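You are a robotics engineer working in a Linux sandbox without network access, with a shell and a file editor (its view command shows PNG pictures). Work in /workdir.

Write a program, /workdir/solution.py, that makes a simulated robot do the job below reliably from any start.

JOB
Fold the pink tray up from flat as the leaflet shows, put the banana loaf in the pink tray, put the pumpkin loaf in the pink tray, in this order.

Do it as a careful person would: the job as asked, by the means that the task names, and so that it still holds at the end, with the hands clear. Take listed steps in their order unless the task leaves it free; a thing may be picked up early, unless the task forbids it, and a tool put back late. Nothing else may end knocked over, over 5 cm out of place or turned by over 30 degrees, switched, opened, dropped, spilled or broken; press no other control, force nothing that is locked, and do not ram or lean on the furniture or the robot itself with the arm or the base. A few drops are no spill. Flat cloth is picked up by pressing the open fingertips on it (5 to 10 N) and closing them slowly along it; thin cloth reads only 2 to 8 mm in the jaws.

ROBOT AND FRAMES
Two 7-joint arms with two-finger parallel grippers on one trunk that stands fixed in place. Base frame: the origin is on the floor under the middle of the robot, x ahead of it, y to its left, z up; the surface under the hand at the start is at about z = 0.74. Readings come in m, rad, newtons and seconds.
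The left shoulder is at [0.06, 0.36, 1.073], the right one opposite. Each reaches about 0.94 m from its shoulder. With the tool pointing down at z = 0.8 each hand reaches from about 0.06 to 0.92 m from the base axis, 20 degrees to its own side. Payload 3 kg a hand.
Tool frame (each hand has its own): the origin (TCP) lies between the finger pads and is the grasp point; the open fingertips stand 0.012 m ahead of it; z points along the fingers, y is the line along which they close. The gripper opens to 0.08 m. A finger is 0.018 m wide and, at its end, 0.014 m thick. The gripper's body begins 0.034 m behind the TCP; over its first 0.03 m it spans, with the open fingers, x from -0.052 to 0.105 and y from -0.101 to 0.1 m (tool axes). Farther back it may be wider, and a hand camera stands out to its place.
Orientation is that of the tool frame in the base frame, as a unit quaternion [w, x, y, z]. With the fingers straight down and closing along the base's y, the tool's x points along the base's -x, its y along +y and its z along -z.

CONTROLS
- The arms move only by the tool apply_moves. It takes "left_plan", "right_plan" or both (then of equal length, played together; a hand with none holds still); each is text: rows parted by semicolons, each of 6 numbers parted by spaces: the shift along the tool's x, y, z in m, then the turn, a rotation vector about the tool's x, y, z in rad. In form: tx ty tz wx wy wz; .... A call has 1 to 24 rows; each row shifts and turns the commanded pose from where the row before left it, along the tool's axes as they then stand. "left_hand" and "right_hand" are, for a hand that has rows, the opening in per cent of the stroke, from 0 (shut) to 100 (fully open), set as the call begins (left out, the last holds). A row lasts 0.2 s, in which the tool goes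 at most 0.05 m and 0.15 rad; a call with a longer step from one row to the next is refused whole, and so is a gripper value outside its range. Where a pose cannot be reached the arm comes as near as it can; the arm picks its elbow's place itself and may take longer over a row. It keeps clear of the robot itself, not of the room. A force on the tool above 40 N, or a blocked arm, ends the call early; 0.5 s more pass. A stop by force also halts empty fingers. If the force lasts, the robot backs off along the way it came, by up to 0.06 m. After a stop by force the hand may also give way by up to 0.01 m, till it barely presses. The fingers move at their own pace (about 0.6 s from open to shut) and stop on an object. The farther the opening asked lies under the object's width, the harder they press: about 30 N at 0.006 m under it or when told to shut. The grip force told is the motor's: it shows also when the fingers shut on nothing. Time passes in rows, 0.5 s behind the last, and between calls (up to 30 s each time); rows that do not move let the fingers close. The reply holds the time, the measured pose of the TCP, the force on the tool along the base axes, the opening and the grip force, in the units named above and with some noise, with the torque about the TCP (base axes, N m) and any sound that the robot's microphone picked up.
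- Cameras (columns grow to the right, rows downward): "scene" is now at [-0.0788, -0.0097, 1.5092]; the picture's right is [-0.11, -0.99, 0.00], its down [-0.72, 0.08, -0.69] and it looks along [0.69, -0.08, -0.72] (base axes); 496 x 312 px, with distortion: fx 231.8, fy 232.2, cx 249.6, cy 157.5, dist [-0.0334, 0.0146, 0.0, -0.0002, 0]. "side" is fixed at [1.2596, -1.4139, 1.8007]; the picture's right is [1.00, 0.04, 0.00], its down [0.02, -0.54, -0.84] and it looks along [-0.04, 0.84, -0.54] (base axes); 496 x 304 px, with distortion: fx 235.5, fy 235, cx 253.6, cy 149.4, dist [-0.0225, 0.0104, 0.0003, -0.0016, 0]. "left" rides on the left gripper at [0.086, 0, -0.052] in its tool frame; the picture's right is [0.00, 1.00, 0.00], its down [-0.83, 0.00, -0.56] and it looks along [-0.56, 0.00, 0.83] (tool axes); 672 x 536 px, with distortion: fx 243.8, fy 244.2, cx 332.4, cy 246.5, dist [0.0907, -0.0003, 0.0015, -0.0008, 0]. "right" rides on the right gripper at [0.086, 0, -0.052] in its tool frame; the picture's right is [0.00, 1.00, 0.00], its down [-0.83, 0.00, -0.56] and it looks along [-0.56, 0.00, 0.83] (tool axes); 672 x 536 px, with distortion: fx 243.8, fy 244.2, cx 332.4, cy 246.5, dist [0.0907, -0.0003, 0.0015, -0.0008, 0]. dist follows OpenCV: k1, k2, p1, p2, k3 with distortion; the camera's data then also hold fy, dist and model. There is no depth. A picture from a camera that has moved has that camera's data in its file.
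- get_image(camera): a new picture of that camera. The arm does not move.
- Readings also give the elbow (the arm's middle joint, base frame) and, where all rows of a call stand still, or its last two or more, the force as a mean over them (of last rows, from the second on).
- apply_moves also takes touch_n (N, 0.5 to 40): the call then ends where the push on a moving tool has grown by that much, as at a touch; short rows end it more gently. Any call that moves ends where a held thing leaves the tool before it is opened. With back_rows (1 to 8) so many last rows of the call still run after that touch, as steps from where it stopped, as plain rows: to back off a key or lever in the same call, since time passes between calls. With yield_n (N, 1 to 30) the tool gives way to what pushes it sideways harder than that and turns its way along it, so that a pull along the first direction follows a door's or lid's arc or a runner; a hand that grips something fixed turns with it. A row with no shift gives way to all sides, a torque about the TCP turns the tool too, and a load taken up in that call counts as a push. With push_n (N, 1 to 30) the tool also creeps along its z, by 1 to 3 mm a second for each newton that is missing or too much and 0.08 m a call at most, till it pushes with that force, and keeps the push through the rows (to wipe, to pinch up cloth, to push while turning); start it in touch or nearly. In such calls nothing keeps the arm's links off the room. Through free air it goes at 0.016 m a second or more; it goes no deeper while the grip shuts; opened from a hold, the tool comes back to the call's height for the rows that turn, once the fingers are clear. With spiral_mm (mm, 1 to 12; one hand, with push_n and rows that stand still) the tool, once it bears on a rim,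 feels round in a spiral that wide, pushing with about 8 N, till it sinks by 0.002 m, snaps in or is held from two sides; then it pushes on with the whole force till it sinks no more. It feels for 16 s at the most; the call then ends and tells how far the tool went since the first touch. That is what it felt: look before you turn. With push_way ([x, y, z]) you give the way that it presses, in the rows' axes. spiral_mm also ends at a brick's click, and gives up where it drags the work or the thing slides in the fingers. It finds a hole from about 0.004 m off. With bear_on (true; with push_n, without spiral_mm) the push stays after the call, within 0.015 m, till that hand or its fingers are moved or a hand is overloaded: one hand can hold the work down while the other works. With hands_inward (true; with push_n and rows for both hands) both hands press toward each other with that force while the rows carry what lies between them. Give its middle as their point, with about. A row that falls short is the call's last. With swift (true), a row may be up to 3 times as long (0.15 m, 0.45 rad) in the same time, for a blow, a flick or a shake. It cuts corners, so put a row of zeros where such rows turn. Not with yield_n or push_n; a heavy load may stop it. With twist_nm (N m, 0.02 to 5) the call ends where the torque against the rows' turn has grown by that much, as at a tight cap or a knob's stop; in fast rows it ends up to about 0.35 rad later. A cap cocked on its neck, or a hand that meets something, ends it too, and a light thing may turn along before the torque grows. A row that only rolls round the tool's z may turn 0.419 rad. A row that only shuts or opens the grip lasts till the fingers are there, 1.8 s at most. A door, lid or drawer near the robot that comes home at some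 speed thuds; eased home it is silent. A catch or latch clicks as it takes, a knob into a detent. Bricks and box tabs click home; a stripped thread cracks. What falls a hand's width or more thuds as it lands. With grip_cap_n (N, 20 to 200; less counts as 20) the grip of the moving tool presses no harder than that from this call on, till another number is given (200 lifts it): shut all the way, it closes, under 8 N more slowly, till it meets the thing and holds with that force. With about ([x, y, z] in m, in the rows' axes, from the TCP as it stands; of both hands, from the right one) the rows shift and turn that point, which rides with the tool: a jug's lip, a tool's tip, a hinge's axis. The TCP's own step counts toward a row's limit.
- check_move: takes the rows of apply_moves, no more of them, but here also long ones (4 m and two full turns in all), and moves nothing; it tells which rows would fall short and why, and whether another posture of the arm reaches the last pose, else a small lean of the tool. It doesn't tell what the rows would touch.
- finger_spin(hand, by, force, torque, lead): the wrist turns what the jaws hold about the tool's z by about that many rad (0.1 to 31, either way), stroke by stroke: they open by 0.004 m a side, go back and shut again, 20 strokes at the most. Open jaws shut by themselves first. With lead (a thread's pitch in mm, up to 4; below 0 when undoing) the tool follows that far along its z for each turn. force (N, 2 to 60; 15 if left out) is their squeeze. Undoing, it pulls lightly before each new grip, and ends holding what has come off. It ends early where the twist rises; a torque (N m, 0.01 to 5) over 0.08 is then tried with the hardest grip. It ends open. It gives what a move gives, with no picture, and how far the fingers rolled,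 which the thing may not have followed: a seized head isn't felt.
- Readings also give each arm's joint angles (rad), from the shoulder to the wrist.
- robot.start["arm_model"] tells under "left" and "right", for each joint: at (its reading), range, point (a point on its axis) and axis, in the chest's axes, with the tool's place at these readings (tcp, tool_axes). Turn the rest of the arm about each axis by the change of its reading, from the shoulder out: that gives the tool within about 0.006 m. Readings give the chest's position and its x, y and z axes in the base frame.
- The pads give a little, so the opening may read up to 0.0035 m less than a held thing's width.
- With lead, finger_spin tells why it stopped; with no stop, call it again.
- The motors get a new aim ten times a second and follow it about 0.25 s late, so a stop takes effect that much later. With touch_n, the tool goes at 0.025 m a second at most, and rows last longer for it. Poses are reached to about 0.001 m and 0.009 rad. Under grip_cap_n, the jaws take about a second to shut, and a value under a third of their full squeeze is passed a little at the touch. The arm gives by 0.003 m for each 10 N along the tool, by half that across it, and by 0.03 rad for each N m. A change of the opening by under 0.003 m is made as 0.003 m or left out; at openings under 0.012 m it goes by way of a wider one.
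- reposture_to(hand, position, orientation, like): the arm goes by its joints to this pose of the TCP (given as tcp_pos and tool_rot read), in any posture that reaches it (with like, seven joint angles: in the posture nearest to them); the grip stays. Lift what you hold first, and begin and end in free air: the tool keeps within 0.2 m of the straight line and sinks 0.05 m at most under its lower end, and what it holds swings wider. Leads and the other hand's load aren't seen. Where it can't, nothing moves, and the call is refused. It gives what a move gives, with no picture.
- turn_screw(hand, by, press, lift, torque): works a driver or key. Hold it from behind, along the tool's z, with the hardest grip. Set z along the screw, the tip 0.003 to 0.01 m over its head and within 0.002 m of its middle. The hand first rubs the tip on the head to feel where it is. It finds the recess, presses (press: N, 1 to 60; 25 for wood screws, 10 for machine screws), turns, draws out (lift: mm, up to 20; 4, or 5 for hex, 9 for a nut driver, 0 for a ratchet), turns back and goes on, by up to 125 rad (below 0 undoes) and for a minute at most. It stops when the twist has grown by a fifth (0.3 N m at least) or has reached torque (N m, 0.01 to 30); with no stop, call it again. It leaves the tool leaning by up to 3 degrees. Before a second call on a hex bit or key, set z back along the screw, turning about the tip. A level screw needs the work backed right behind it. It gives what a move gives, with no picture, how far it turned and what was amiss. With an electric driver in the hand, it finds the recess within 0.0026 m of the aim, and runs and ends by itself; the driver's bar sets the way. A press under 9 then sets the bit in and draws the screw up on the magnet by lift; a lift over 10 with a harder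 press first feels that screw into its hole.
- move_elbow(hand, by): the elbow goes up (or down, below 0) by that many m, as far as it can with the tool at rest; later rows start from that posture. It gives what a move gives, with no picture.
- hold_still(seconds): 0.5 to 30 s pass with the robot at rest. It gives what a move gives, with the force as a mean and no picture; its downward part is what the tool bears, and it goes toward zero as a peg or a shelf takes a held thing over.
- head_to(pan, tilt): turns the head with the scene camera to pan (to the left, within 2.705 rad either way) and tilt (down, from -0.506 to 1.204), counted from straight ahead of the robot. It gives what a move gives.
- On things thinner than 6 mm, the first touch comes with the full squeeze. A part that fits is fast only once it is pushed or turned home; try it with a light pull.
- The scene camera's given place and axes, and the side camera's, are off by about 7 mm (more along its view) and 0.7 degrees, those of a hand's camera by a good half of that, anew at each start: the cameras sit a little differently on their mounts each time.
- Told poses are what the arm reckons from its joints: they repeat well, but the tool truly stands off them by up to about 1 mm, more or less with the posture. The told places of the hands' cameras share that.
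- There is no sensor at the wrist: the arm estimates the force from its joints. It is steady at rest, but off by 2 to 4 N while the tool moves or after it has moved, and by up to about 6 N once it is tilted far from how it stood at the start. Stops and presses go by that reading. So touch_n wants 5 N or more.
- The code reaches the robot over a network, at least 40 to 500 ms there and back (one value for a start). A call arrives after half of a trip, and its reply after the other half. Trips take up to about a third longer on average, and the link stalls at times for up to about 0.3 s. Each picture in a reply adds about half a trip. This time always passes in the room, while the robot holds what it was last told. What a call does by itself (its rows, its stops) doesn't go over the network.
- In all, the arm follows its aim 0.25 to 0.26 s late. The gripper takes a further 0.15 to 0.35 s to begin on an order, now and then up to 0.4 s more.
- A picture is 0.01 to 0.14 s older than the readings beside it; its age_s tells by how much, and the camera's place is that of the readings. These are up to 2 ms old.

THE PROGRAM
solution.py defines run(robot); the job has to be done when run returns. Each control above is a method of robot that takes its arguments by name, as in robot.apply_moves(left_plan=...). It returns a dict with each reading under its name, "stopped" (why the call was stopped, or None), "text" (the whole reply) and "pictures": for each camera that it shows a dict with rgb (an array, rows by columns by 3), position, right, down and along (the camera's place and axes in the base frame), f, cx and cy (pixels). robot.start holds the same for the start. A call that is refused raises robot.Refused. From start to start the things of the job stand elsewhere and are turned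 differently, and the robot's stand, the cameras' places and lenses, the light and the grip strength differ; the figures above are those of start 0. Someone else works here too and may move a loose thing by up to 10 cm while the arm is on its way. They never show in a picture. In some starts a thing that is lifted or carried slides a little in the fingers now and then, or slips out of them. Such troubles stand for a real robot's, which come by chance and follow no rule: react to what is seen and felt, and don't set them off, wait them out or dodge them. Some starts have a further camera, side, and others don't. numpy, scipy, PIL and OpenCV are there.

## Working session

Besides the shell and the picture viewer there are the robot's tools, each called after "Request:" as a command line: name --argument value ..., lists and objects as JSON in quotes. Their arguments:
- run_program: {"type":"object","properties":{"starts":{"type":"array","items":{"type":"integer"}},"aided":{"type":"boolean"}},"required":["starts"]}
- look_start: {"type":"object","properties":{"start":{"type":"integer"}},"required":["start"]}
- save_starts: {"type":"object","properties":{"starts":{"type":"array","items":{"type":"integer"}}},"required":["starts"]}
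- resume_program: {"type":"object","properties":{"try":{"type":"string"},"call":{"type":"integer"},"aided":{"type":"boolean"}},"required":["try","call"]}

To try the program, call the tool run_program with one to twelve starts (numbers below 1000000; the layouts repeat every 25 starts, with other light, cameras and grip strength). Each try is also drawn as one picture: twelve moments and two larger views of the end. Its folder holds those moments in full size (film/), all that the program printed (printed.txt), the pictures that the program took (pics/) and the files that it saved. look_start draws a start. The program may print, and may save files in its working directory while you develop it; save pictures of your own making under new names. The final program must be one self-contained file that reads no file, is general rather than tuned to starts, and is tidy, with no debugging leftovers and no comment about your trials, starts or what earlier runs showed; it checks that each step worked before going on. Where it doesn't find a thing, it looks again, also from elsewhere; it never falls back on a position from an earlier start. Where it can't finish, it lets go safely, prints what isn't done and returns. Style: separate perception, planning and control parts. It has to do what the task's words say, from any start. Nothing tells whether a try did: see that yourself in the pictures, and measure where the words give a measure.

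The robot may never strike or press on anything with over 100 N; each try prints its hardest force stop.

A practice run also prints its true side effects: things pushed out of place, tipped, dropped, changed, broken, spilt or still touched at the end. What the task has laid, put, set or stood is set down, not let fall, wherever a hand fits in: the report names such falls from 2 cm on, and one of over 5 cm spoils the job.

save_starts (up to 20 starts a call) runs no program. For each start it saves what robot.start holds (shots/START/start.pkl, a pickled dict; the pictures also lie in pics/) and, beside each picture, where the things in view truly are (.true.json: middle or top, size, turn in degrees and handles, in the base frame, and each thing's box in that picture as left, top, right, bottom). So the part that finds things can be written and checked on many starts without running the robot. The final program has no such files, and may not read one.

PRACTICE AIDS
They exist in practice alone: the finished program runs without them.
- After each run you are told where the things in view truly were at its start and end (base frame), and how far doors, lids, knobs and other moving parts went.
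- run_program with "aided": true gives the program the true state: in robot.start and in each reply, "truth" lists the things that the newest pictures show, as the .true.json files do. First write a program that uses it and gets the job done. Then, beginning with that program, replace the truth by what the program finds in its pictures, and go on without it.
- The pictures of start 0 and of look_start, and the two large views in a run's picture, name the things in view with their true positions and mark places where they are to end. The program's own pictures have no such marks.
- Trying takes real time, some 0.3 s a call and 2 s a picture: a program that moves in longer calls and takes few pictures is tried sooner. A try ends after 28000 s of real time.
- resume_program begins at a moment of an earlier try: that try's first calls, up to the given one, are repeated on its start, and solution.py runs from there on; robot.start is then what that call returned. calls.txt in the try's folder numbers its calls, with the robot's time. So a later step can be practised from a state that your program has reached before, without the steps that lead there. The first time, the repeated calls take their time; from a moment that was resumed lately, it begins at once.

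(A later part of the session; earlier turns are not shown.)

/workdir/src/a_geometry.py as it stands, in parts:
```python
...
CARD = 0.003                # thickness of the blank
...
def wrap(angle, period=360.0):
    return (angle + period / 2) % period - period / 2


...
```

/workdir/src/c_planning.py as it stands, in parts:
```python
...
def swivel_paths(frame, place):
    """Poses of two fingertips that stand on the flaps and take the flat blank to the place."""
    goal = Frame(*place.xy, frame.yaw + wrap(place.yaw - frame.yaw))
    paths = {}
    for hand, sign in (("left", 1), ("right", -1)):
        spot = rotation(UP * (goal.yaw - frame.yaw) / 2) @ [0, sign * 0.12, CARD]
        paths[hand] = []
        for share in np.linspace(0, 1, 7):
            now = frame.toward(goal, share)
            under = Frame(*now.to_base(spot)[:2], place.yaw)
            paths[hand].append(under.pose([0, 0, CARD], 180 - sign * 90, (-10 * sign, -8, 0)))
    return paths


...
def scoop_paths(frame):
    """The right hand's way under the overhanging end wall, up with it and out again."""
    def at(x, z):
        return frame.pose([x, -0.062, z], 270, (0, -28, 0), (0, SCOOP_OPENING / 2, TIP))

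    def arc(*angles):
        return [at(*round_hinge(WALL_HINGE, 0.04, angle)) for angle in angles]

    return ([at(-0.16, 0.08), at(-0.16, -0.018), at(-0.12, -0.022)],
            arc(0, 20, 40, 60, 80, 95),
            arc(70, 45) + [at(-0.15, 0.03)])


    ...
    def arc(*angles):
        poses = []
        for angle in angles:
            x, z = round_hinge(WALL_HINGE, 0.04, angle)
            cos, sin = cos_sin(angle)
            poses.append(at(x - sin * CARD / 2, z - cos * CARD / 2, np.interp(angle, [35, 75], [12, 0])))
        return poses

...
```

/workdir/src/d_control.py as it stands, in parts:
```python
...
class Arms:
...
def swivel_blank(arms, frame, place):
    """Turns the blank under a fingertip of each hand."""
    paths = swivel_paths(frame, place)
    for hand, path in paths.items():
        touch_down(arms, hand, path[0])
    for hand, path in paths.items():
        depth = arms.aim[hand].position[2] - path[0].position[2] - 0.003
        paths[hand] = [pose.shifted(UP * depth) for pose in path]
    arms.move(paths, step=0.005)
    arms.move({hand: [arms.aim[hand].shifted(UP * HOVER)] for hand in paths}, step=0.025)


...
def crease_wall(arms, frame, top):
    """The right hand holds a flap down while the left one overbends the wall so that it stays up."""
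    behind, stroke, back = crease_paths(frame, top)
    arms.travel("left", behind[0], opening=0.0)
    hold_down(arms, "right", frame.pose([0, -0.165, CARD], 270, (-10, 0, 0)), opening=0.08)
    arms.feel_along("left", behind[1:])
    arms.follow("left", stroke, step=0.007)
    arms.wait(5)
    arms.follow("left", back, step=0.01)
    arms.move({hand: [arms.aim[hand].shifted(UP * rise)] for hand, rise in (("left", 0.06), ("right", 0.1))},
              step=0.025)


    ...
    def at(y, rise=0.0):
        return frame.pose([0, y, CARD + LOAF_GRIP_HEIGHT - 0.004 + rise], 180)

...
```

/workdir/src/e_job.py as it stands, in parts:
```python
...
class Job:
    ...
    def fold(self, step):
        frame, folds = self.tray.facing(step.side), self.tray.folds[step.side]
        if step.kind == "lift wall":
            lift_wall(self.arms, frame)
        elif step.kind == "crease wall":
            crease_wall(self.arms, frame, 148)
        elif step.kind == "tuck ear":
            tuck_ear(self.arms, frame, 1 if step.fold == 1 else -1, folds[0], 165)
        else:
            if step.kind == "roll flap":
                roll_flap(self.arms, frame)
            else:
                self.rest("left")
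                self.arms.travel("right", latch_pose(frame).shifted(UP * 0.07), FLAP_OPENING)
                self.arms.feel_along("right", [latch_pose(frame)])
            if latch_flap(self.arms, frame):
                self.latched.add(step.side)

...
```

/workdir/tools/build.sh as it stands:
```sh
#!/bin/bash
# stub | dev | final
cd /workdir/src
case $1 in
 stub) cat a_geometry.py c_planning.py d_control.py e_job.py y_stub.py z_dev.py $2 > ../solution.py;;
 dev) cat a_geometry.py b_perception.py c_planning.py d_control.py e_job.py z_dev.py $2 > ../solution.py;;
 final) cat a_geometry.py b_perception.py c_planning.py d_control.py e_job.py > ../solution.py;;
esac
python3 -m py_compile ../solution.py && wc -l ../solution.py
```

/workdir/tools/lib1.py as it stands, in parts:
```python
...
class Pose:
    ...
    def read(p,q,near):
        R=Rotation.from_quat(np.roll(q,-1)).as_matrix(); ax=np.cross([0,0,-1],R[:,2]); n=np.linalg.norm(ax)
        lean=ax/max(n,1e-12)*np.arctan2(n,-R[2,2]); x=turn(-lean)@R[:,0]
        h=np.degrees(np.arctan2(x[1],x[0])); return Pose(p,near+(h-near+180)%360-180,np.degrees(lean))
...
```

Request:
run_program --starts '[3]' --aided true

```text
start 3: the program ran to its end; ended at 821 s after 668 calls; force stops 0; side effects: none; picture: runs/039_start3/film.png
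truly, at the start (base frame, m): pink tray middle [0.717, 0.211, 0.741], turned -64.0 degrees; banana loaf middle [0.736, -0.323, 0.771], turned 5.0 degrees; pink tray inside top [0.721, 0.213, 0.743], turned -64.0 degrees; pumpkin loaf middle [0.728, -0.231, 0.771], turned 5.0 degrees; pink tray front wall middle [0.622, 0.164, 0.741], turned to 0.0 degrees (shut 90.0, open 0.0); pink tray left front ear middle [0.572, 0.268, 0.741], turned to 0.0 degrees (shut 90.0, open 0.0); pink tray left outer wall middle [0.668, 0.309, 0.741], turned to 0.0 degrees (shut 90.0, open 0.0); pink tray left wall top middle [0.655, 0.336, 0.741], turned to 0.0 degrees (shut 90.0, open 0.0); pink tray right front ear middle [0.675, 0.061, 0.741], turned to 0.0 degrees (shut 90.0, open 0.0); pink tray left inner wall middle [0.641, 0.362, 0.741], turned to 0.0 degrees (shut 90.0, open 0.0); loaf board middle [0.732, -0.277, 0.744], turned 5.0 degrees; pink tray right outer wall middle [0.766, 0.113, 0.741], turned to 0.0 degrees (shut 90.0, open 0.0); pink tray right wall top middle [0.779, 0.086, 0.741], turned to 0.0 degrees (shut 90.0, open 0.0); pink tray left back ear middle [0.759, 0.361, 0.741], turned to 0.0 degrees (shut 90.0, open 0.0); pink tray back wall middle [0.812, 0.258, 0.741], turned to -0.0 degrees (shut 90.0, open 0.0); pink tray right inner wall middle [0.793, 0.06, 0.741], turned to 0.0 degrees (shut 90.0, open 0.0)
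truly, at the end (base frame, m): pink tray middle [0.667, -0.001, 0.741], turned -180.0 degrees; banana loaf middle [0.667, 0.045, 0.766], turned 0.0 degrees; pink tray inside top [0.667, -0.005, 0.743], turned -180.0 degrees; pumpkin loaf middle [0.667, -0.025, 0.766], turned 0.0 degrees; pink tray right back ear middle [0.587, -0.045, 0.767], turned to 89.6 degrees (shut 90.0, open 0.0); pink tray right wall top middle [0.587, -0.001, 0.795], turned to 88.7 degrees (shut 90.0, open 0.0); pink tray right outer wall middle [0.584, -0.001, 0.768], turned to 89.5 degrees (shut 90.0, open 0.0); pink tray right inner wall middle [0.591, -0.001, 0.769], turned to 90.5 degrees (shut 90.0, open 0.0); pink tray back wall middle [0.668, -0.08, 0.768], turned to 89.4 degrees (shut 90.0, open 0.0); pink tray right front ear middle [0.587, 0.043, 0.767], turned to 89.6 degrees (shut 90.0, open 0.0); loaf board middle [0.732, -0.277, 0.744], turned 5.0 degrees; pink tray left back ear middle [0.748, -0.044, 0.767], turned to 89.6 degrees (shut 90.0, open 0.0); pink tray left wall top middle [0.747, 0.0, 0.795], turned to 89.1 degrees (shut 90.0, open 0.0); pink tray left inner wall middle [0.744, 0.0, 0.769], turned to 90.1 degrees (shut 90.0, open 0.0); pink tray front wall middle [0.667, 0.079, 0.768], turned to 89.4 degrees (shut 90.0, open 0.0); pink tray left outer wall middle [0.751, 0.0, 0.768], turned to 89.5 degrees (shut 90.0, open 0.0)
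truly, parts that move: pink tray front wall turns from 90 (shut) to 0 (open) degrees: 0 at the start, -2 to 137.9 on the way, 89.4 at the end; pink tray left front ear turns from 90 (shut) to 0 (open) degrees: 0 at the start, -4.3 to 162 on the way, 89.6 at the end; pink tray left outer wall turns from 90 (shut) to 0 (open) degrees: 0 at the start, -0.8 to 90.5 on the way, 89.5 at the end; pink tray left wall top turns from 90 (shut) to 0 (open) degrees: 0 at the start, -0.2 to 99.3 on the way, 89.1 at the end; pink tray right front ear turns from 90 (shut) to 0 (open) degrees: 0 at the start, -12.3 to 165.6 on the way, 89.6 at the end; pink tray left inner wall turns from 90 (shut) to 0 (open) degrees: 0 at the start, 0 to 108.9 on the way, 90.1 at the end; pink tray right outer wall turns from 90 (shut) to 0 (open) degrees: 0 at the start, -1.4 to 90.5 on the way, 89.5 at the end; pink tray right wall top turns from 90 (shut) to 0 (open) degrees: 0 at the start, -0.2 to 99.6 on the way, 88.7 at the end
 0|0 0 -0 
#144-165 t=200 crease wall 2.0 -> (0.6150 0.1920 -361.0) 1 0 0|0 0 -0|80 -1 -1|0 -0 0 
#170-184 t=225 placing for lift wall 0.0 -> (0.6130 0.1890 -180.0) 0 0 0|0 0 -0|80 -1 -1|0 -0 0 
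lift wall 0.0: something is in the hand's way
#187-207 t=254 lift wall 0.0 FAILED -> (0.6130 0.1890 -180.0) -0 0 0|0 0 -0|80 -1 -1|0 -0 0 
    joints [-0.5  0.5  0.7  2.   0.   0.7  0.1] [ 0.5  0.5  0.5  2.1 -1.1  0.6  0.3]
lift wall 0.0: something is in the hand's way
#212-232 t=284 lift wall 0.0 FAILED -> (0.6110 0.1890 -181.0) -0 0 0|0 0 -0|80 -1 -1|0 -0 0 
    joints [-0.5  0.5  0.7  2.   0.   0.7  0.1] [ 0.6  0.5  0.4  2.1 -1.1  0.6  0.2]
lift wall 0.0: something is in the hand's way
#237-257 t=314 lift wall 0.0 FAILED -> (0.6100 0.1890 -182.0) -0 0 0|0 0 -0|80 -1 -1|0 -0 0 
    joints [-0.5  0.5  0.7  2.   0.   0.7  0.1] [ 0.6  0.5  0.3  2.1 -1.1  0.6  0.2]
#262-282 t=347 lift wall 0.0 -> (0.6110 0.1900 -181.0) 43 0 0|0 0 -0|80 -1 -1|0 -0 0 
#287-308 t=382 crease wall 0.0 -> (0.6160 0.1910 -182.0) 80 -1 -9|0 -0 0|80 -1 -1|0 -0 0 
#313-333 t=414 tuck ear 0.1 -> (0.6160 0.1900 -182.0) 80 82 -9|-0 -0 0|80 -1 -1|0 -0 0 
#338-358 t=448 tuck ear 0.2 -> (0.6180 0.1900 -182.0) 80 82 85|0 -0 0|80 -1 -1|0 -0 0 
#363-377 t=474 placing for tuck ear 2.1 -> (0.6130 0.1890 -360.0) 80 82 85|0 -0 0|79 -1 -1|0 -0 0 
#380-400 t=505 tuck ear 2.1 -> (0.6140 0.1890 -360.0) 80 82 84|0 -0 0|79 83 -1|0 -0 0 
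#405-425 t=539 tuck ear 2.2 -> (0.6160 0.1890 -360.0) 80 82 84|0 -0 0|79 82 84|0 -0 0 
#430-442 t=562 placing for roll flap 1.0 -> (0.6120 0.1900 -270.0) 80 82 84|0 -0 0|79 82 84|0 -0 0 
   NOTE #479 heard: click, click
#445-497 t=627 roll flap 1.0 -> (0.6120 0.1890 -270.0) 88 82 90|89 89 90|88 90 84|0 -0 0 
#502-518 t=659 placing for roll flap 3.0 -> (0.6140 0.1890 -450.0) 88 82 90|90 89 90|88 90 84|0 -0 0 
   NOTE #555 heard: click, click
#521-573 t=725 roll flap 3.0 -> (0.6140 0.1890 -450.0) 89 90 90|90 89 90|89 90 90|90 89 90 
#578-590 t=747 bringing the tray to the loaves -> (0.6670 -0.0010 -450.0) 89 90 90|90 89 90|89 90 90|90 89 90 
#595-623 t=779 loading the banana loaf -> (0.6670 -0.0010 -450.0) 89 90 90|90 89 90|89 90 90|90 89 90 b(0.666 0.016 0.766 y0 t0) p(0.728 -0.231 0.771 y5 t0)
#637-663 t=817 loading the pumpkin loaf -> (0.6670 -0.0010 -450.0) 89 90 90|90 89 90|89 90 90|90 89 90 b(0.667 0.045 0.766 y0 t0) p(0.667 -0.025 0.766 y0 t0)
END #668 (0.6670 -0.0010 -450.0) 89 90 90|90 89 90|89 90 90|90 89 90 b(0.667 0.045 0.766 y0 t0) p(0.667 -0.025 0.766 y0 t0) real 808
```

```bash
cd /workdir; head -12 runs/039_start3/printed.txt; ls runs/039_start3 runs/039_start3/pics | grep -v json | tr '\n' ' '; sed -n '185,210p' runs/039_start3/calls.txt
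```

```text
edge 0.517
#25-39 t=40 placing for lift wall 2.0 -> (0.6160 0.1900 -336.0) 0 0 0|0 -0 -0|0 0 0|0 0 -0 
#44-64 t=68 placing for lift wall 2.0 -> (0.6120 0.1850 -355.0) 0 0 0|-0 0 -0|0 0 0|-0 0 -0 
#69-89 t=98 placing for lift wall 2.0 -> (0.6120 0.1900 -359.0) 0 0 0|-0 0 -0|0 0 0|-0 0 -0 
lift wall 2.0: something is in the hand's way
#94-114 t=131 lift wall 2.0 FAILED -> (0.6090 0.1910 -362.0) 0 0 0|0 0 -0|0 0 0|0 0 -0 
    joints [-0.   0.4  0.2  2.   0.4  0.8 -0.1] [ 0.7  0.4  0.2  2.1 -1.   0.5  0.2]
#119-139 t=163 lift wall 2.0 -> (0.6110 0.1910 -360.0) 1 0 0|0 0 -0|43 0 0|0 0 -0 
#144-165 t=200 crease wall 2.0 -> (0.6150 0.1920 -361.0) 1 0 0|0 0 -0|80 -1 -1|0 -0 0 
#170-184 t=225 placing for lift wall 0.0 -> (0.6130 0.1890 -180.0) 0 0 0|0 0 -0|80 -1 -1|0 -0 0 
lift wall 0.0: something is in the hand's way
#187-207 t=254 lift wall 0.0 FAILED -> (0.6130 0.1890 -180.0) -0 0 0|0 0 -0|80 -1 -1|0 -0 0 
runs/039_start3: calls.txt film film.png pics printed.txt solution.py views.pkl  runs/039_start3/pics: 000_left.png 000_right.png 000_scene.png 000_side.png 003_left.png 004_right.png 009_left.png 013_left.png 019_right.png 023_right.png 029_left.png 050_left.png 080_left.png 109_left.png 138_left.png 166_left.png 195_left.png 213_left.png 240_left.png 267_left.png 294_left.png 321_left.png 349_left.png 375_left.png 402_left.png 419_left.png 446_left.png 472_left.png 487_left.png 547_left.png 566_left.png 625_left.png 641_left.png 646_right.png 649_right.png 652_right.png 655_right.png 660_right.png 665_right.png 674_right.png 686_right.png 689_right.png 692_right.png 695_right.png 698_right.png 703_right.png 706_right.png 715_right.png 185 225.2 s check_move
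186 228.8 s apply_moves
187 228.9 s get_image
188 229.0 s check_move
189 230.4 s apply_moves
190 230.5 s check_move
191 233.8 s apply_moves
192 233.9 s check_move
193 234.9 s apply_moves
194 235.0 s check_move
195 237.5 s apply_moves
196 237.5 s check_move
197 238.9 s apply_moves
198 239.0 s check_move
199 242.2 s apply_moves
200 242.2 s check_move
201 248.1 s apply_moves
202 248.2 s check_move
203 249.8 s apply_moves
204 249.9 s check_move
205 251.9 s apply_moves
206 251.9 s check_move
207 253.9 s apply_moves
208 254.0 s check_move
209 257.2 s apply_moves
210 257.2 s check_move
```

View /workdir/runs/039_start3/film.png

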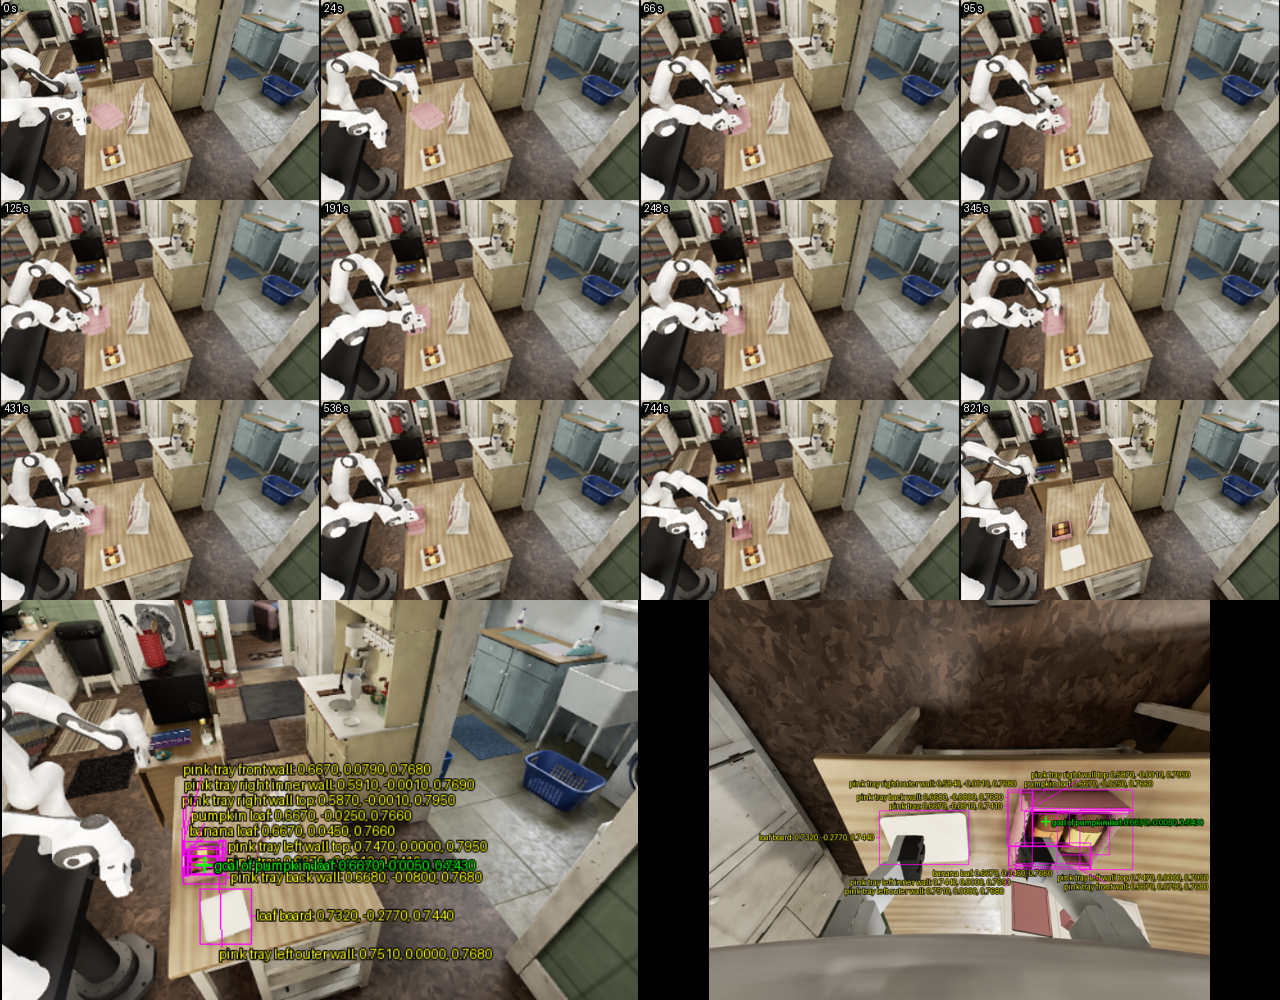

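```bash
cd /workdir && python3 - <<'E'
def sub(f,a,b):
    s=open(f).read(); assert s.count(a)==1,(f,a,s.count(a)); open(f,'w').write(s.replace(a,b))
sub('src/c_planning.py','''    return ([at(-0.16, 0.08), at(-0.16, -0.018), at(-0.12, -0.022)],
            arc(0, 20, 40, 60, 80, 95),''','''    return ([at(-0.16, 0.08), at(-0.16, -0.016)],
            [at(-0.124, -0.017)] + arc(0, 20, 40, 60, 80, 95),''')
sub('src/d_control.py','[0, -0.165, CARD]','[0, -0.174, CARD]')
sub('src/d_control.py','path[0].position[2] - 0.003','path[0].position[2] - 0.0045')
sub('src/c_planning.py','frame.yaw + wrap(place.yaw - frame.yaw))','frame.yaw + np.clip(1.1 * wrap(place.yaw - frame.yaw), -50, 50))')
sub('src/e_job.py','frame, 148)','frame, 151)')
E
cat > tools/ed.py <<'E'
def sub(f,a,b):
    f='/workdir/src/'+f; s=open(f).read(); assert s.count(a)==1,(f,a,s.count(a)); open(f,'w').write(s.replace(a,b))
def between(f,a,b,new):
    f='/workdir/src/'+f; s=open(f).read(); assert s.count(a)==1,(f,a,s.count(a)); i=s.index(a); j=len(s) if b is None else s.index(b,i+1); open(f,'w').write(s[:i]+new+s[j:])
E
tools/build.sh stub
```

```text
918 ../solution.py
```

Request:
run_program --starts '[5,10,8,1]' --aided true

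```text
start 5: the program ran to its end; ended at 647 s after 503 calls; force stops 0; side effects: bs banana broken; bs banana is still touched; picture: runs/040_start5/film.png
truly, at the start (base frame, m): pink tray middle [0.742, 0.271, 0.741], turned -72.0 degrees; banana loaf middle [0.779, -0.076, 0.771], turned 90.0 degrees; pink tray inside top [0.745, 0.273, 0.743], turned -72.0 degrees; pumpkin loaf middle [0.687, -0.076, 0.771], turned 90.0 degrees; loaf board middle [0.733, -0.076, 0.744], turned 90.0 degrees; pink tray right front ear middle [0.678, 0.129, 0.741], turned to 0.0 degrees (shut 90.0, open 0.0); pink tray right inner wall middle [0.794, 0.11, 0.741], turned to 0.0 degrees (shut 90.0, open 0.0); pink tray right wall top middle [0.785, 0.138, 0.741], turned to 0.0 degrees (shut 90.0, open 0.0)
truly, at the end (base frame, m): pink tray middle [0.634, 0.126, 0.741], turned -180.0 degrees; banana loaf middle [0.635, 0.083, 0.865], turned 0.0 degrees; pink tray inside top [0.634, 0.122, 0.743], turned -180.0 degrees; pumpkin loaf middle [0.687, -0.076, 0.771], turned 90.0 degrees; pink tray back wall middle [0.634, 0.046, 0.768], turned to 89.4 degrees (shut 90.0, open 0.0); pink tray left wall top middle [0.714, 0.126, 0.795], turned to 88.8 degrees (shut 90.0, open 0.0); pink tray right wall top middle [0.554, 0.125, 0.795], turned to 87.5 degrees (shut 90.0, open 0.0); pink tray left back ear middle [0.714, 0.083, 0.767], turned to 89.6 degrees (shut 90.0, open 0.0); pink tray right back ear middle [0.554, 0.082, 0.767], turned to 89.6 degrees (shut 90.0, open 0.0); pink tray left inner wall middle [0.71, 0.126, 0.769], turned to 90.4 degrees (shut 90.0, open 0.0); pink tray right inner wall middle [0.558, 0.125, 0.769], turned to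 91.7 degrees (shut 90.0, open 0.0); pink tray left outer wall middle [0.718, 0.126, 0.768], turned to 89.5 degrees (shut 90.0, open 0.0); pink tray right outer wall middle [0.55, 0.125, 0.768], turned to 89.5 degrees (shut 90.0, open 0.0); pink tray left front ear middle [0.714, 0.17, 0.767], turned to 89.6 degrees (shut 90.0, open 0.0); pink tray front wall middle [0.634, 0.205, 0.768], turned to 89.5 degrees (shut 90.0, open 0.0); loaf board middle [0.733, -0.076, 0.744], turned 90.0 degrees
truly, parts that move: pink tray right front ear turns from 90 (shut) to 0 (open) degrees: 0 at the start, -8.2 to 162.5 on the way, 89.6 at the end; pink tray right inner wall turns from 90 (shut) to 0 (open) degrees: 0 at the start, 0 to 107.6 on the way, 91.7 at the end; pink tray right wall top turns from 90 (shut) to 0 (open) degrees: 0 at the start, -0.2 to 99.6 on the way, 87.5 at the end; pink tray front wall turns from 90 (shut) to 0 (open) degrees: 0 at the start, 0 to 140.4 on the way, 89.5 at the end; pink tray left front ear turns from 90 (shut) to 0 (open) degrees: 0 at the start, -8.2 to 163.9 on the way, 89.6 at the end; pink tray right outer wall turns from 90 (shut) to 0 (open) degrees: 0 at the start, -1.3 to 90.5 on the way, 89.5 at the end; pink tray left outer wall turns from 90 (shut) to 0 (open) degrees: 0 at the start, 0 to 90.5 on the way, 89.5 at the end; pink tray left wall top turns from 90 (shut) to 0 (open) degrees: 0 at the start, -0.2 to 99.4 on the way, 88.8 at the end
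edge 0.522
#25-39 t=45 placing for lift wall 2.0 -> (0.6200 0.2300 -344.0) 0 0 0|0 0 0|0 0 0|0 0 -0 
#44-64 t=74 placing for lift wall 2.0 -> (0.6190 0.2260 -359.0) 0 0 0|-0 0 -0|0 0 0|-0 0 -0 
#69-89 t=107 lift wall 2.0 -> (0.6220 0.2270 -356.0) 0 0 0|0 0 -0|41 0 0|0 0 -0 
#94-115 t=144 crease wall 2.0 -> (0.6270 0.2280 -357.0) 0 0 0|-0 0 -0|82 -1 -1|0 -0 0 
#120-134 t=169 placing for lift wall 0.0 -> (0.6170 0.2290 -180.0) 0 0 0|0 0 -0|81 -1 -1|0 -0 0 
#137-157 t=199 lift wall 0.0 -> (0.6180 0.2300 -179.0) 45 0 0|0 0 -0|81 -1 -1|0 -0 0 
#162-183 t=236 crease wall 0.0 -> (0.6220 0.2320 -180.0) 82 -1 -1|0 -0 0|81 -1 -1|0 -0 0 
#188-208 t=268 tuck ear 0.1 -> (0.6230 0.2310 -180.0) 82 84 -1|0 -0 0|81 -1 -1|0 -0 0 
#213-233 t=302 tuck ear 0.2 -> (0.6240 0.2320 -180.0) 82 84 83|0 -0 0|81 -1 -1|0 -0 0 
#238-252 t=330 placing for tuck ear 2.1 -> (0.6170 0.2320 -360.0) 82 84 83|0 -0 0|81 -1 -1|0 -0 0 
#255-275 t=361 tuck ear 2.1 -> (0.6180 0.2320 -360.0) 82 84 83|0 -0 0|81 84 -1|0 -0 0 
#280-300 t=395 tuck ear 2.2 -> (0.6180 0.2330 -360.0) 82 84 83|0 -0 0|81 84 83|0 -0 0 
#305-317 t=419 placing for roll flap 1.0 -> (0.6190 0.2310 -270.0) 82 83 83|-0 -0 0|81 84 83|0 -0 0 
   NOTE #354 heard: click, click
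#320-372 t=487 roll flap 1.0 -> (0.6210 0.2310 -270.0) 88 83 90|89 89 90|88 90 82|0 -0 0 
#377-393 t=519 placing for roll flap 3.0 -> (0.6170 0.2300 -450.0) 88 83 90|90 89 90|88 90 82|0 -0 0 
   NOTE #430 heard: click, click
#396-448 t=586 roll flap 3.0 -> (0.6170 0.2290 -450.0) 89 90 90|90 89 90|89 90 90|90 88 92 
#453-465 t=608 bringing the tray to the loaves -> (0.6340 0.1260 -450.0) 89 90 90|90 89 90|90 90 90|90 88 92 
loading the banana loaf: something is in the hand's way
#470-494 t=639 loading the banana loaf FAILED -> (0.6340 0.1260 -450.0) 89 90 90|90 89 90|90 90 90|90 88 92 b(0.634 0.141 0.867 y1 t0) p(0.687 -0.076 0.771 y90 t0)
    joints [ 0.7 -0.4 -1.1  2.5 -0.5  0.9 -0.1] [ 0.4  1.   0.5  1.2 -0.4  1.1  0.9]
Not done: something is in the hand's way
END #503 (0.6340 0.1260 -450.0) 89 90 90|90 89 90|90 90 90|90 88 92 b(0.635 0.083 0.865 y0 t0) p(0.687 -0.076 0.771 y90 t0) real 659

start 10: the program ran to its end; ended at 733 s after 549 calls; force stops 0; side effects: none; picture: runs/040_start10/film.png
truly, at the start (base frame, m): pink tray middle [0.675, 0.023, 0.741], turned -48.0 degrees; banana loaf middle [0.645, -0.369, 0.771], turned 80.0 degrees; pink tray inside top [0.678, 0.026, 0.743], turned -48.0 degrees; pumpkin loaf middle [0.555, -0.353, 0.771], turned 80.0 degrees; pink tray left back ear middle [0.676, 0.179, 0.741], turned to 0.0 degrees (shut 90.0, open 0.0); pink tray left outer wall middle [0.602, 0.105, 0.741], turned to 0.0 degrees (shut 90.0, open 0.0); pink tray left wall top middle [0.582, 0.128, 0.741], turned to 0.0 degrees (shut 90.0, open 0.0); pink tray back wall middle [0.754, 0.094, 0.741], turned to -0.0 degrees (shut 90.0, open 0.0); pink tray left inner wall middle [0.563, 0.15, 0.741], turned to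 0.0 degrees (shut 90.0, open 0.0); loaf board middle [0.6, -0.361, 0.744], turned 80.0 degrees; pink tray left front ear middle [0.521, 0.04, 0.741], turned to 0.0 degrees (shut 90.0, open 0.0); pink tray front wall middle [0.596, -0.047, 0.741], turned to 0.0 degrees (shut 90.0, open 0.0); pink tray right back ear middle [0.83, 0.007, 0.741], turned to 0.0 degrees (shut 90.0, open 0.0); pink tray right outer wall middle [0.749, -0.059, 0.741], turned to 0.0 degrees (shut 90.0, open 0.0); bake sale leaflet middle [0.975, 0.11, 0.873], turned -80.0 degrees; pink tray right wall top middle [0.768, -0.081, 0.741], turned to 0.0 degrees (shut 90.0, open 0.0)
truly, at the end (base frame, m): pink tray middle [0.617, 0.001, 0.741], turned -180.0 degrees; banana loaf middle [0.62, 0.046, 0.766], turned 0.0 degrees; pink tray inside top [0.617, -0.003, 0.743], turned -180.0 degrees; pumpkin loaf middle [0.619, -0.024, 0.766], turned 0.0 degrees; pink tray right wall top middle [0.537, 0.001, 0.795], turned to 89.3 degrees (shut 90.0, open 0.0); pink tray back wall middle [0.617, -0.078, 0.768], turned to 89.4 degrees (shut 90.0, open 0.0); pink tray right outer wall middle [0.533, 0.001, 0.768], turned to 89.5 degrees (shut 90.0, open 0.0); pink tray right inner wall middle [0.54, 0.001, 0.768], turned to 89.9 degrees (shut 90.0, open 0.0); loaf board middle [0.6, -0.361, 0.744], turned 80.0 degrees; pink tray left back ear middle [0.697, -0.042, 0.767], turned to 89.6 degrees (shut 90.0, open 0.0); pink tray left wall top middle [0.697, 0.001, 0.795], turned to 88.6 degrees (shut 90.0, open 0.0); pink tray left inner wall middle [0.693, 0.001, 0.769], turned to 90.6 degrees (shut 90.0, open 0.0); pink tray left outer wall middle [0.7, 0.001, 0.768], turned to 89.5 degrees (shut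 90.0, open 0.0); pink tray front wall middle [0.617, 0.08, 0.768], turned to 89.5 degrees (shut 90.0, open 0.0); pink tray left front ear middle [0.697, 0.045, 0.767], turned to 89.6 degrees (shut 90.0, open 0.0)
truly, parts that move: pink tray left back ear turns from 90 (shut) to 0 (open) degrees: 0 at the start, -13.1 to 164.6 on the way, 89.6 at the end; pink tray left outer wall turns from 90 (shut) to 0 (open) degrees: 0 at the start, -0.9 to 90.5 on the way, 89.5 at the end; pink tray left wall top turns from 90 (shut) to 0 (open) degrees: 0 at the start, -0.1 to 99.2 on the way, 88.6 at the end; pink tray back wall turns from 90 (shut) to 0 (open) degrees: -0 at the start, -0 to 142.7 on the way, 89.4 at the end; pink tray left inner wall turns from 90 (shut) to 0 (open) degrees: 0 at the start, 0 to 109.9 on the way, 90.6 at the end; pink tray left front ear turns from 90 (shut) to 0 (open) degrees: 0 at the start, -12.2 to 160.6 on the way, 89.6 at the end; pink tray front wall turns from 90 (shut) to 0 (open) degrees: 0 at the start, 0 to 142.3 on the way, 89.5 at the end; pink tray right back ear turns from 90 (shut) to 0 (open) degrees: 0 at the start, -13.1 to 161.8 on the way, 89.6 at the end
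edge 0.467
#25-41 t=49 placing for lift wall 2.0 -> (0.5670 0.1840 -320.0) 0 0 0|0 0 0|0 0 0|0 -0 -0 
#46-68 t=83 placing for lift wall 2.0 -> (0.5620 0.1820 -357.0) 0 0 0|-0 0 0|0 0 0|-0 0 -0 
#73-93 t=120 lift wall 2.0 -> (0.5630 0.1830 -355.0) 1 0 0|0 0 -0|45 0 0|0 0 -0 
#98-119 t=158 crease wall 2.0 -> (0.5670 0.1840 -356.0) 1 0 0|0 0 -0|83 -1 -1|0 -0 0 
#124-138 t=185 placing for lift wall 0.0 -> (0.5620 0.1920 -180.0) 1 0 0|0 0 -0|82 -1 -1|0 -0 0 
#141-161 t=218 lift wall 0.0 -> (0.5640 0.1930 -178.0) 44 0 0|0 0 -0|82 -1 -1|0 -0 0 
#166-187 t=256 crease wall 0.0 -> (0.5660 0.1950 -179.0) 83 -1 -1|0 -0 0|82 -1 -1|0 -0 0 
#192-212 t=290 tuck ear 0.1 -> (0.5640 0.1950 -179.0) 83 83 -1|0 -0 0|82 -1 -1|0 -0 0 
#217-237 t=326 tuck ear 0.2 -> (0.5640 0.1950 -179.0) 83 83 85|0 -0 0|82 -1 -1|0 -0 0 
#242-256 t=354 placing for tuck ear 2.1 -> (0.5620 0.1930 -360.0) 82 83 85|0 -0 0|82 -1 -1|0 -0 0 
#259-279 t=386 tuck ear 2.1 -> (0.5610 0.1930 -360.0) 82 83 85|0 -0 0|82 83 -1|0 -0 0 
#284-304 t=422 tuck ear 2.2 -> (0.5620 0.1930 -360.0) 82 83 85|0 -0 0|82 83 85|0 -0 0 
#309-321 t=447 placing for roll flap 1.0 -> (0.5640 0.1920 -270.0) 82 82 85|0 -0 0|82 82 85|0 -0 0 
   NOTE #358 heard: click, click
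#324-376 t=516 roll flap 1.0 -> (0.5630 0.1930 -270.0) 88 82 90|89 89 91|88 90 84|0 -0 0 
#381-397 t=550 placing for roll flap 3.0 -> (0.5610 0.1910 -450.0) 88 82 90|90 89 91|88 90 84|0 -0 0 
   NOTE #434 heard: click, click
#400-452 t=621 roll flap 3.0 -> (0.5610 0.1910 -450.0) 89 90 90|90 89 91|89 90 90|90 89 90 
#457-469 t=644 bringing the tray to the loaves -> (0.6170 0.0010 -450.0) 89 90 90|90 89 91|90 90 90|90 89 90 
#474-502 t=682 loading the banana loaf -> (0.6170 0.0010 -450.0) 89 90 90|90 89 91|90 90 90|90 89 90 b(0.620 0.017 0.766 y0 t0) p(0.555 -0.353 0.771 y80 t0)
#516-544 t=729 loading the pumpkin loaf -> (0.6170 0.0010 -450.0) 89 90 90|90 89 91|90 90 90|90 89 90 b(0.620 0.046 0.766 y0 t0) p(0.619 -0.024 0.766 y0 t0)
END #549 (0.6170 0.0010 -450.0) 89 90 90|90 89 91|90 90 90|90 89 90 b(0.620 0.046 0.766 y0 t0) p(0.619 -0.024 0.766 y0 t0) real 714

start 8: the program ran to its end; ended at 828 s after 541 calls; force stops 0; side effects: none; picture: runs/040_start8/film.png
truly, at the start (base frame, m): pink tray middle [0.704, 0.226, 0.741], turned 128.0 degrees; banana loaf middle [0.711, -0.059, 0.771], turned 171.0 degrees; pink tray inside top [0.701, 0.224, 0.743], turned 128.0 degrees; pumpkin loaf middle [0.697, -0.15, 0.771], turned 171.0 degrees; pink tray right back ear middle [0.551, 0.254, 0.741], turned to 0.0 degrees (shut 90.0, open 0.0); pink tray right inner wall middle [0.601, 0.36, 0.741], turned to 0.0 degrees (shut 90.0, open 0.0); pink tray right wall top middle [0.619, 0.337, 0.741], turned to 0.0 degrees (shut 90.0, open 0.0); pink tray right outer wall middle [0.637, 0.313, 0.741], turned to 0.0 degrees (shut 90.0, open 0.0); pink tray back wall middle [0.621, 0.162, 0.741], turned to 0.0 degrees (shut 90.0, open 0.0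); pink tray right front ear middle [0.717, 0.381, 0.741], turned to 0.0 degrees (shut 90.0, open 0.0); pink tray front wall middle [0.788, 0.29, 0.741], turned to 0.0 degrees (shut 90.0, open 0.0); pink tray left back ear middle [0.692, 0.071, 0.741], turned to 0.0 degrees (shut 90.0, open 0.0); pink tray left outer wall middle [0.772, 0.139, 0.741], turned to 0.0 degrees (shut 90.0, open 0.0); pink tray left wall top middle [0.79, 0.115, 0.741], turned to 0.0 degrees (shut 90.0, open 0.0)
truly, at the end (base frame, m): pink tray middle [0.63, 0.12, 0.741], turned 0.0 degrees; banana loaf middle [0.63, 0.165, 0.766], turned 180.0 degrees; pink tray inside top [0.63, 0.124, 0.743], turned 0.0 degrees; pumpkin loaf middle [0.63, 0.095, 0.766], turned 180.0 degrees; loaf board middle [0.704, -0.105, 0.744], turned 171.0 degrees; pink tray front wall middle [0.63, 0.041, 0.768], turned to 89.4 degrees (shut 90.0, open 0.0); pink tray left wall top middle [0.549, 0.12, 0.795], turned to 88.3 degrees (shut 90.0, open 0.0); pink tray left outer wall middle [0.546, 0.12, 0.768], turned to 89.5 degrees (shut 90.0, open 0.0); pink tray left inner wall middle [0.553, 0.12, 0.769], turned to 91.0 degrees (shut 90.0, open 0.0); pink tray right front ear middle [0.71, 0.077, 0.767], turned to 89.6 degrees (shut 90.0, open 0.0); pink tray back wall middle [0.629, 0.199, 0.768], turned to 89.6 degrees (shut 90.0, open 0.0); pink tray right wall top middle [0.71, 0.121, 0.795], turned to 89.0 degrees (shut 90.0, open 0.0)
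truly, parts that move: pink tray right back ear turns from 90 (shut) to 0 (open) degrees: 0 at the start, -10.1 to 162.6 on the way, 89.6 at the end; pink tray right inner wall turns from 90 (shut) to 0 (open) degrees: 0 at the start, 0 to 108.7 on the way, 90.2 at the end; pink tray right wall top turns from 90 (shut) to 0 (open) degrees: 0 at the start, -0.1 to 99.2 on the way, 89 at the end; pink tray right outer wall turns from 90 (shut) to 0 (open) degrees: 0 at the start, -1.3 to 90.5 on the way, 89.5 at the end; pink tray back wall turns from 90 (shut) to 0 (open) degrees: 0 at the start, 0 to 141.3 on the way, 89.6 at the end; pink tray right front ear turns from 90 (shut) to 0 (open) degrees: 0 at the start, -10.5 to 163.8 on the way, 89.6 at the end; pink tray front wall turns from 90 (shut) to 0 (open) degrees: 0 at the start, 0 to 141.5 on the way, 89.4 at the end; pink tray left back ear turns from 90 (shut) to 0 (open) degrees: 0 at the start, -10.1 to 164 on the way, 89.6 at the end
edge 0.518
#25-39 t=53 placing for lift wall 2.0 -> (0.6160 0.2200 -323.0) 0 0 0|0 -0 -0|0 0 0|0 0 -0 
#44-64 t=89 placing for lift wall 2.0 -> (0.6110 0.2120 -357.0) 0 0 0|-0 0 -0|0 0 0|-0 0 0 
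#69-89 t=130 lift wall 2.0 -> (0.6120 0.2140 -356.0) 0 0 0|0 0 -0|45 0 0|0 0 0 
#94-115 t=174 crease wall 2.0 -> (0.6160 0.2150 -357.0) 0 0 0|0 0 -0|83 -1 -1|0 -0 0 
#120-134 t=205 placing for lift wall 0.0 -> (0.6130 0.2190 -180.0) 0 0 0|0 0 -0|82 -1 -1|0 -0 0 
#137-157 t=242 lift wall 0.0 -> (0.6140 0.2200 -179.0) 46 0 0|0 0 -0|82 -1 -1|0 -0 0 
#162-183 t=285 crease wall 0.0 -> (0.6180 0.2210 -180.0) 83 -1 -1|0 -0 0|82 -1 -1|0 -0 0 
#188-208 t=326 tuck ear 0.1 -> (0.6170 0.2200 -180.0) 82 85 -1|0 -0 0|82 -1 -1|0 -0 0 
#213-233 t=366 tuck ear 0.2 -> (0.6170 0.2200 -180.0) 82 85 87|0 -0 0|82 -1 -1|0 -0 0 
#238-252 t=399 placing for tuck ear 2.1 -> (0.6120 0.2210 -360.0) 82 85 86|0 -0 0|82 -1 -1|0 -0 0 
#255-275 t=437 tuck ear 2.1 -> (0.6110 0.2200 -360.0) 82 84 86|0 -0 0|82 86 -1|0 -0 0 
#280-300 t=478 tuck ear 2.2 -> (0.6100 0.2200 -360.0) 82 84 86|0 -0 0|82 86 86|0 -0 0 
#305-317 t=506 placing for roll flap 1.0 -> (0.6120 0.2210 -270.0) 82 84 86|0 -0 0|81 86 86|0 -0 0 
   NOTE #354 heard: click, click
#320-372 t=588 roll flap 1.0 -> (0.6110 0.2220 -270.0) 88 84 90|89 89 90|88 90 85|0 -0 0 
#377-393 t=627 placing for roll flap 3.0 -> (0.6130 0.2200 -450.0) 88 84 90|90 89 90|88 90 85|0 -0 0 
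   NOTE #430 heard: click, click
#396-448 t=707 roll flap 3.0 -> (0.6130 0.2200 -450.0) 89 90 90|90 89 90|89 90 90|90 88 91 
#453-465 t=732 bringing the tray to the loaves -> (0.6300 0.1200 -450.0) 89 90 90|90 89 90|90 90 90|90 88 91 
#470-496 t=771 loading the banana loaf -> (0.6300 0.1200 -450.0) 89 90 90|90 89 90|90 90 90|90 88 91 b(0.631 0.136 0.766 y-180 t0) p(0.697 -0.150 0.771 y171 t0)
#510-536 t=822 loading the pumpkin loaf -> (0.6300 0.1200 -450.0) 89 90 90|90 89 90|90 90 90|90 88 91 b(0.630 0.165 0.766 y180 t0) p(0.630 0.095 0.766 y180 t0)
END #541 (0.6300 0.1200 -450.0) 89 90 90|90 89 90|90 90 90|90 88 91 b(0.630 0.165 0.766 y180 t0) p(0.630 0.095 0.766 y180 t0) real 791

start 1: the program ran to its end; ended at 771 s after 518 calls; force stops 0; side effects: none; picture: runs/040_start1/film.png
truly, at the start (base frame, m): pink tray middle [0.711, 0.183, 0.741], turned 95.0 degrees; banana loaf middle [0.809, -0.296, 0.771], turned 4.0 degrees; pink tray inside top [0.707, 0.183, 0.743], turned 95.0 degrees; pumpkin loaf middle [0.803, -0.205, 0.771], turned 4.0 degrees; pink tray right back ear middle [0.597, 0.289, 0.741], turned to 0.0 degrees (shut 90.0, open 0.0); pink tray back wall middle [0.606, 0.174, 0.741], turned to -0.0 degrees (shut 90.0, open 0.0); pink tray right outer wall middle [0.701, 0.293, 0.741], turned to 0.0 degrees (shut 90.0, open 0.0); pink tray right wall top middle [0.699, 0.323, 0.741], turned to 0.0 degrees (shut 90.0, open 0.0); pink tray right inner wall middle [0.696, 0.352, 0.741], turned to 0.0 degrees (shut 90.0, open 0.0); pink tray left back ear middle [0.618, 0.059, 0.741], turned to 0.0 degrees (shut 90.0, open 0.0); pink tray right front ear middle [0.805, 0.308, 0.741], turned to 0.0 degrees (shut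 90.0, open 0.0); pink tray left outer wall middle [0.721, 0.074, 0.741], turned to 0.0 degrees (shut 90.0, open 0.0); pink tray front wall middle [0.817, 0.193, 0.741], turned to 0.0 degrees (shut 90.0, open 0.0); loaf board middle [0.806, -0.25, 0.744], turned 4.0 degrees; pink tray left wall top middle [0.724, 0.044, 0.741], turned to 0.0 degrees (shut 90.0, open 0.0); pink tray left inner wall middle [0.727, 0.015, 0.741], turned to 0.0 degrees (shut 90.0, open 0.0)
truly, at the end (base frame, m): pink tray middle [0.673, 0.002, 0.741], turned 0.0 degrees; banana loaf middle [0.673, 0.046, 0.766], turned 0.0 degrees; pink tray inside top [0.673, 0.006, 0.743], turned 0.0 degrees; pumpkin loaf middle [0.673, -0.024, 0.766], turned 0.0 degrees; pink tray left front ear middle [0.593, -0.042, 0.767], turned to 89.6 degrees (shut 90.0, open 0.0); pink tray left wall top middle [0.593, 0.002, 0.795], turned to 88.1 degrees (shut 90.0, open 0.0); pink tray left outer wall middle [0.59, 0.002, 0.768], turned to 89.5 degrees (shut 90.0, open 0.0); pink tray left inner wall middle [0.597, 0.002, 0.769], turned to 91.2 degrees (shut 90.0, open 0.0); pink tray front wall middle [0.673, -0.078, 0.768], turned to 89.4 degrees (shut 90.0, open 0.0); pink tray left back ear middle [0.593, 0.045, 0.767], turned to 89.6 degrees (shut 90.0, open 0.0); pink tray right front ear middle [0.754, -0.042, 0.767], turned to 89.6 degrees (shut 90.0, open 0.0); pink tray right wall top middle [0.754, 0.002, 0.795], turned to 88.1 degrees (shut 90.0, open 0.0); pink tray right inner wall middle [0.75, 0.002, 0.769], turned to 91.1 degrees (shut 90.0, open 0.0); pink tray back wall middle [0.673, 0.081, 0.768], turned to 89.5 degrees (shut 90.0, open 0.0); pink tray right outer wall middle [0.757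, 0.002, 0.768], turned to 89.5 degrees (shut 90.0, open 0.0); loaf board middle [0.806, -0.25, 0.744], turned 4.0 degrees
truly, parts that move: pink tray right back ear turns from 90 (shut) to 0 (open) degrees: 0 at the start, -8.8 to 165.5 on the way, 89.6 at the end; pink tray back wall turns from 90 (shut) to 0 (open) degrees: -0 at the start, -0 to 140.7 on the way, 89.5 at the end; pink tray right outer wall turns from 90 (shut) to 0 (open) degrees: 0 at the start, -1.4 to 90.5 on the way, 89.5 at the end; pink tray right wall top turns from 90 (shut) to 0 (open) degrees: 0 at the start, -0.1 to 99.3 on the way, 88.1 at the end; pink tray right inner wall turns from 90 (shut) to 0 (open) degrees: 0 at the start, 0 to 112.1 on the way, 91.1 at the end; pink tray left back ear turns from 90 (shut) to 0 (open) degrees: 0 at the start, -8.8 to 161.9 on the way, 89.6 at the end; pink tray right front ear turns from 90 (shut) to 0 (open) degrees: 0 at the start, -9.4 to 161.3 on the way, 89.6 at the end; pink tray left outer wall turns from 90 (shut) to 0 (open) degrees: 0 at the start, -1.4 to 90.5 on the way, 89.5 at the end
edge 0.522
#25-39 t=51 placing for lift wall 2.0 -> (0.6200 0.1900 -357.0) 0 0 0|0 0 -0|0 0 0|0 -0 -0 
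#44-64 t=86 lift wall 2.0 -> (0.6220 0.1910 -355.0) 0 0 0|0 -0 -0|45 0 0|0 -0 -0 
#69-90 t=128 crease wall 2.0 -> (0.6270 0.1920 -356.0) 0 0 0|0 0 -0|82 -1 -1|0 -0 0 
#95-109 t=158 placing for lift wall 0.0 -> (0.6170 0.1900 -180.0) 0 0 0|0 0 -0|82 -1 -1|0 -0 0 
#112-132 t=194 lift wall 0.0 -> (0.6200 0.1910 -178.0) 44 0 0|0 0 -0|82 -1 -1|0 -0 0 
#137-158 t=239 crease wall 0.0 -> (0.6240 0.1920 -179.0) 82 -1 -1|0 -0 0|82 -1 -1|0 -0 0 
#163-183 t=277 tuck ear 0.1 -> (0.6260 0.1910 -179.0) 82 87 -1|0 -0 0|82 -1 -1|0 -0 0 
#188-208 t=317 tuck ear 0.2 -> (0.6260 0.1930 -179.0) 82 86 84|0 -0 0|82 -1 -1|0 -0 0 
#213-227 t=350 placing for tuck ear 2.1 -> (0.6170 0.1920 -360.0) 82 86 84|0 -0 0|82 -1 -1|0 -0 0 
#230-250 t=386 tuck ear 2.1 -> (0.6190 0.1910 -360.0) 82 86 84|0 -0 0|82 87 -1|0 -0 0 
#255-275 t=426 tuck ear 2.2 -> (0.6190 0.1930 -360.0) 82 86 84|0 -0 0|82 87 85|0 -0 0 
#280-292 t=453 placing for roll flap 1.0 -> (0.6190 0.1910 -270.0) 82 86 84|0 -0 0|82 87 84|0 -0 0 
   NOTE #329 heard: click, click
#295-347 t=533 roll flap 1.0 -> (0.6230 0.1910 -270.0) 88 86 90|89 88 91|88 90 84|0 -0 0 
#352-368 t=570 placing for roll flap 3.0 -> (0.6170 0.1900 -450.0) 88 86 90|90 88 91|88 90 84|-0 -0 0 
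   NOTE #405 heard: click, click
#371-423 t=650 roll flap 3.0 -> (0.6180 0.1910 -450.0) 89 90 90|90 88 91|89 90 90|90 88 91 
#428-440 t=677 bringing the tray to the loaves -> (0.6730 0.0020 -450.0) 89 90 90|90 88 91|90 90 90|90 88 91 
#445-473 t=718 loading the banana loaf -> (0.6730 0.0020 -450.0) 89 90 90|90 88 91|90 90 90|90 88 91 b(0.674 0.017 0.766 y0 t0) p(0.803 -0.205 0.771 y4 t0)
#487-513 t=766 loading the pumpkin loaf -> (0.6730 0.0020 -450.0) 89 90 90|90 88 91|90 90 90|90 88 91 b(0.673 0.046 0.766 y0 t0) p(0.673 -0.024 0.766 y0 t0)
END #518 (0.6730 0.0020 -450.0) 89 90 90|90 88 91|90 90 90|90 88 91 b(0.673 0.046 0.766 y0 t0) p(0.673 -0.024 0.766 y0 t0) real 756
```

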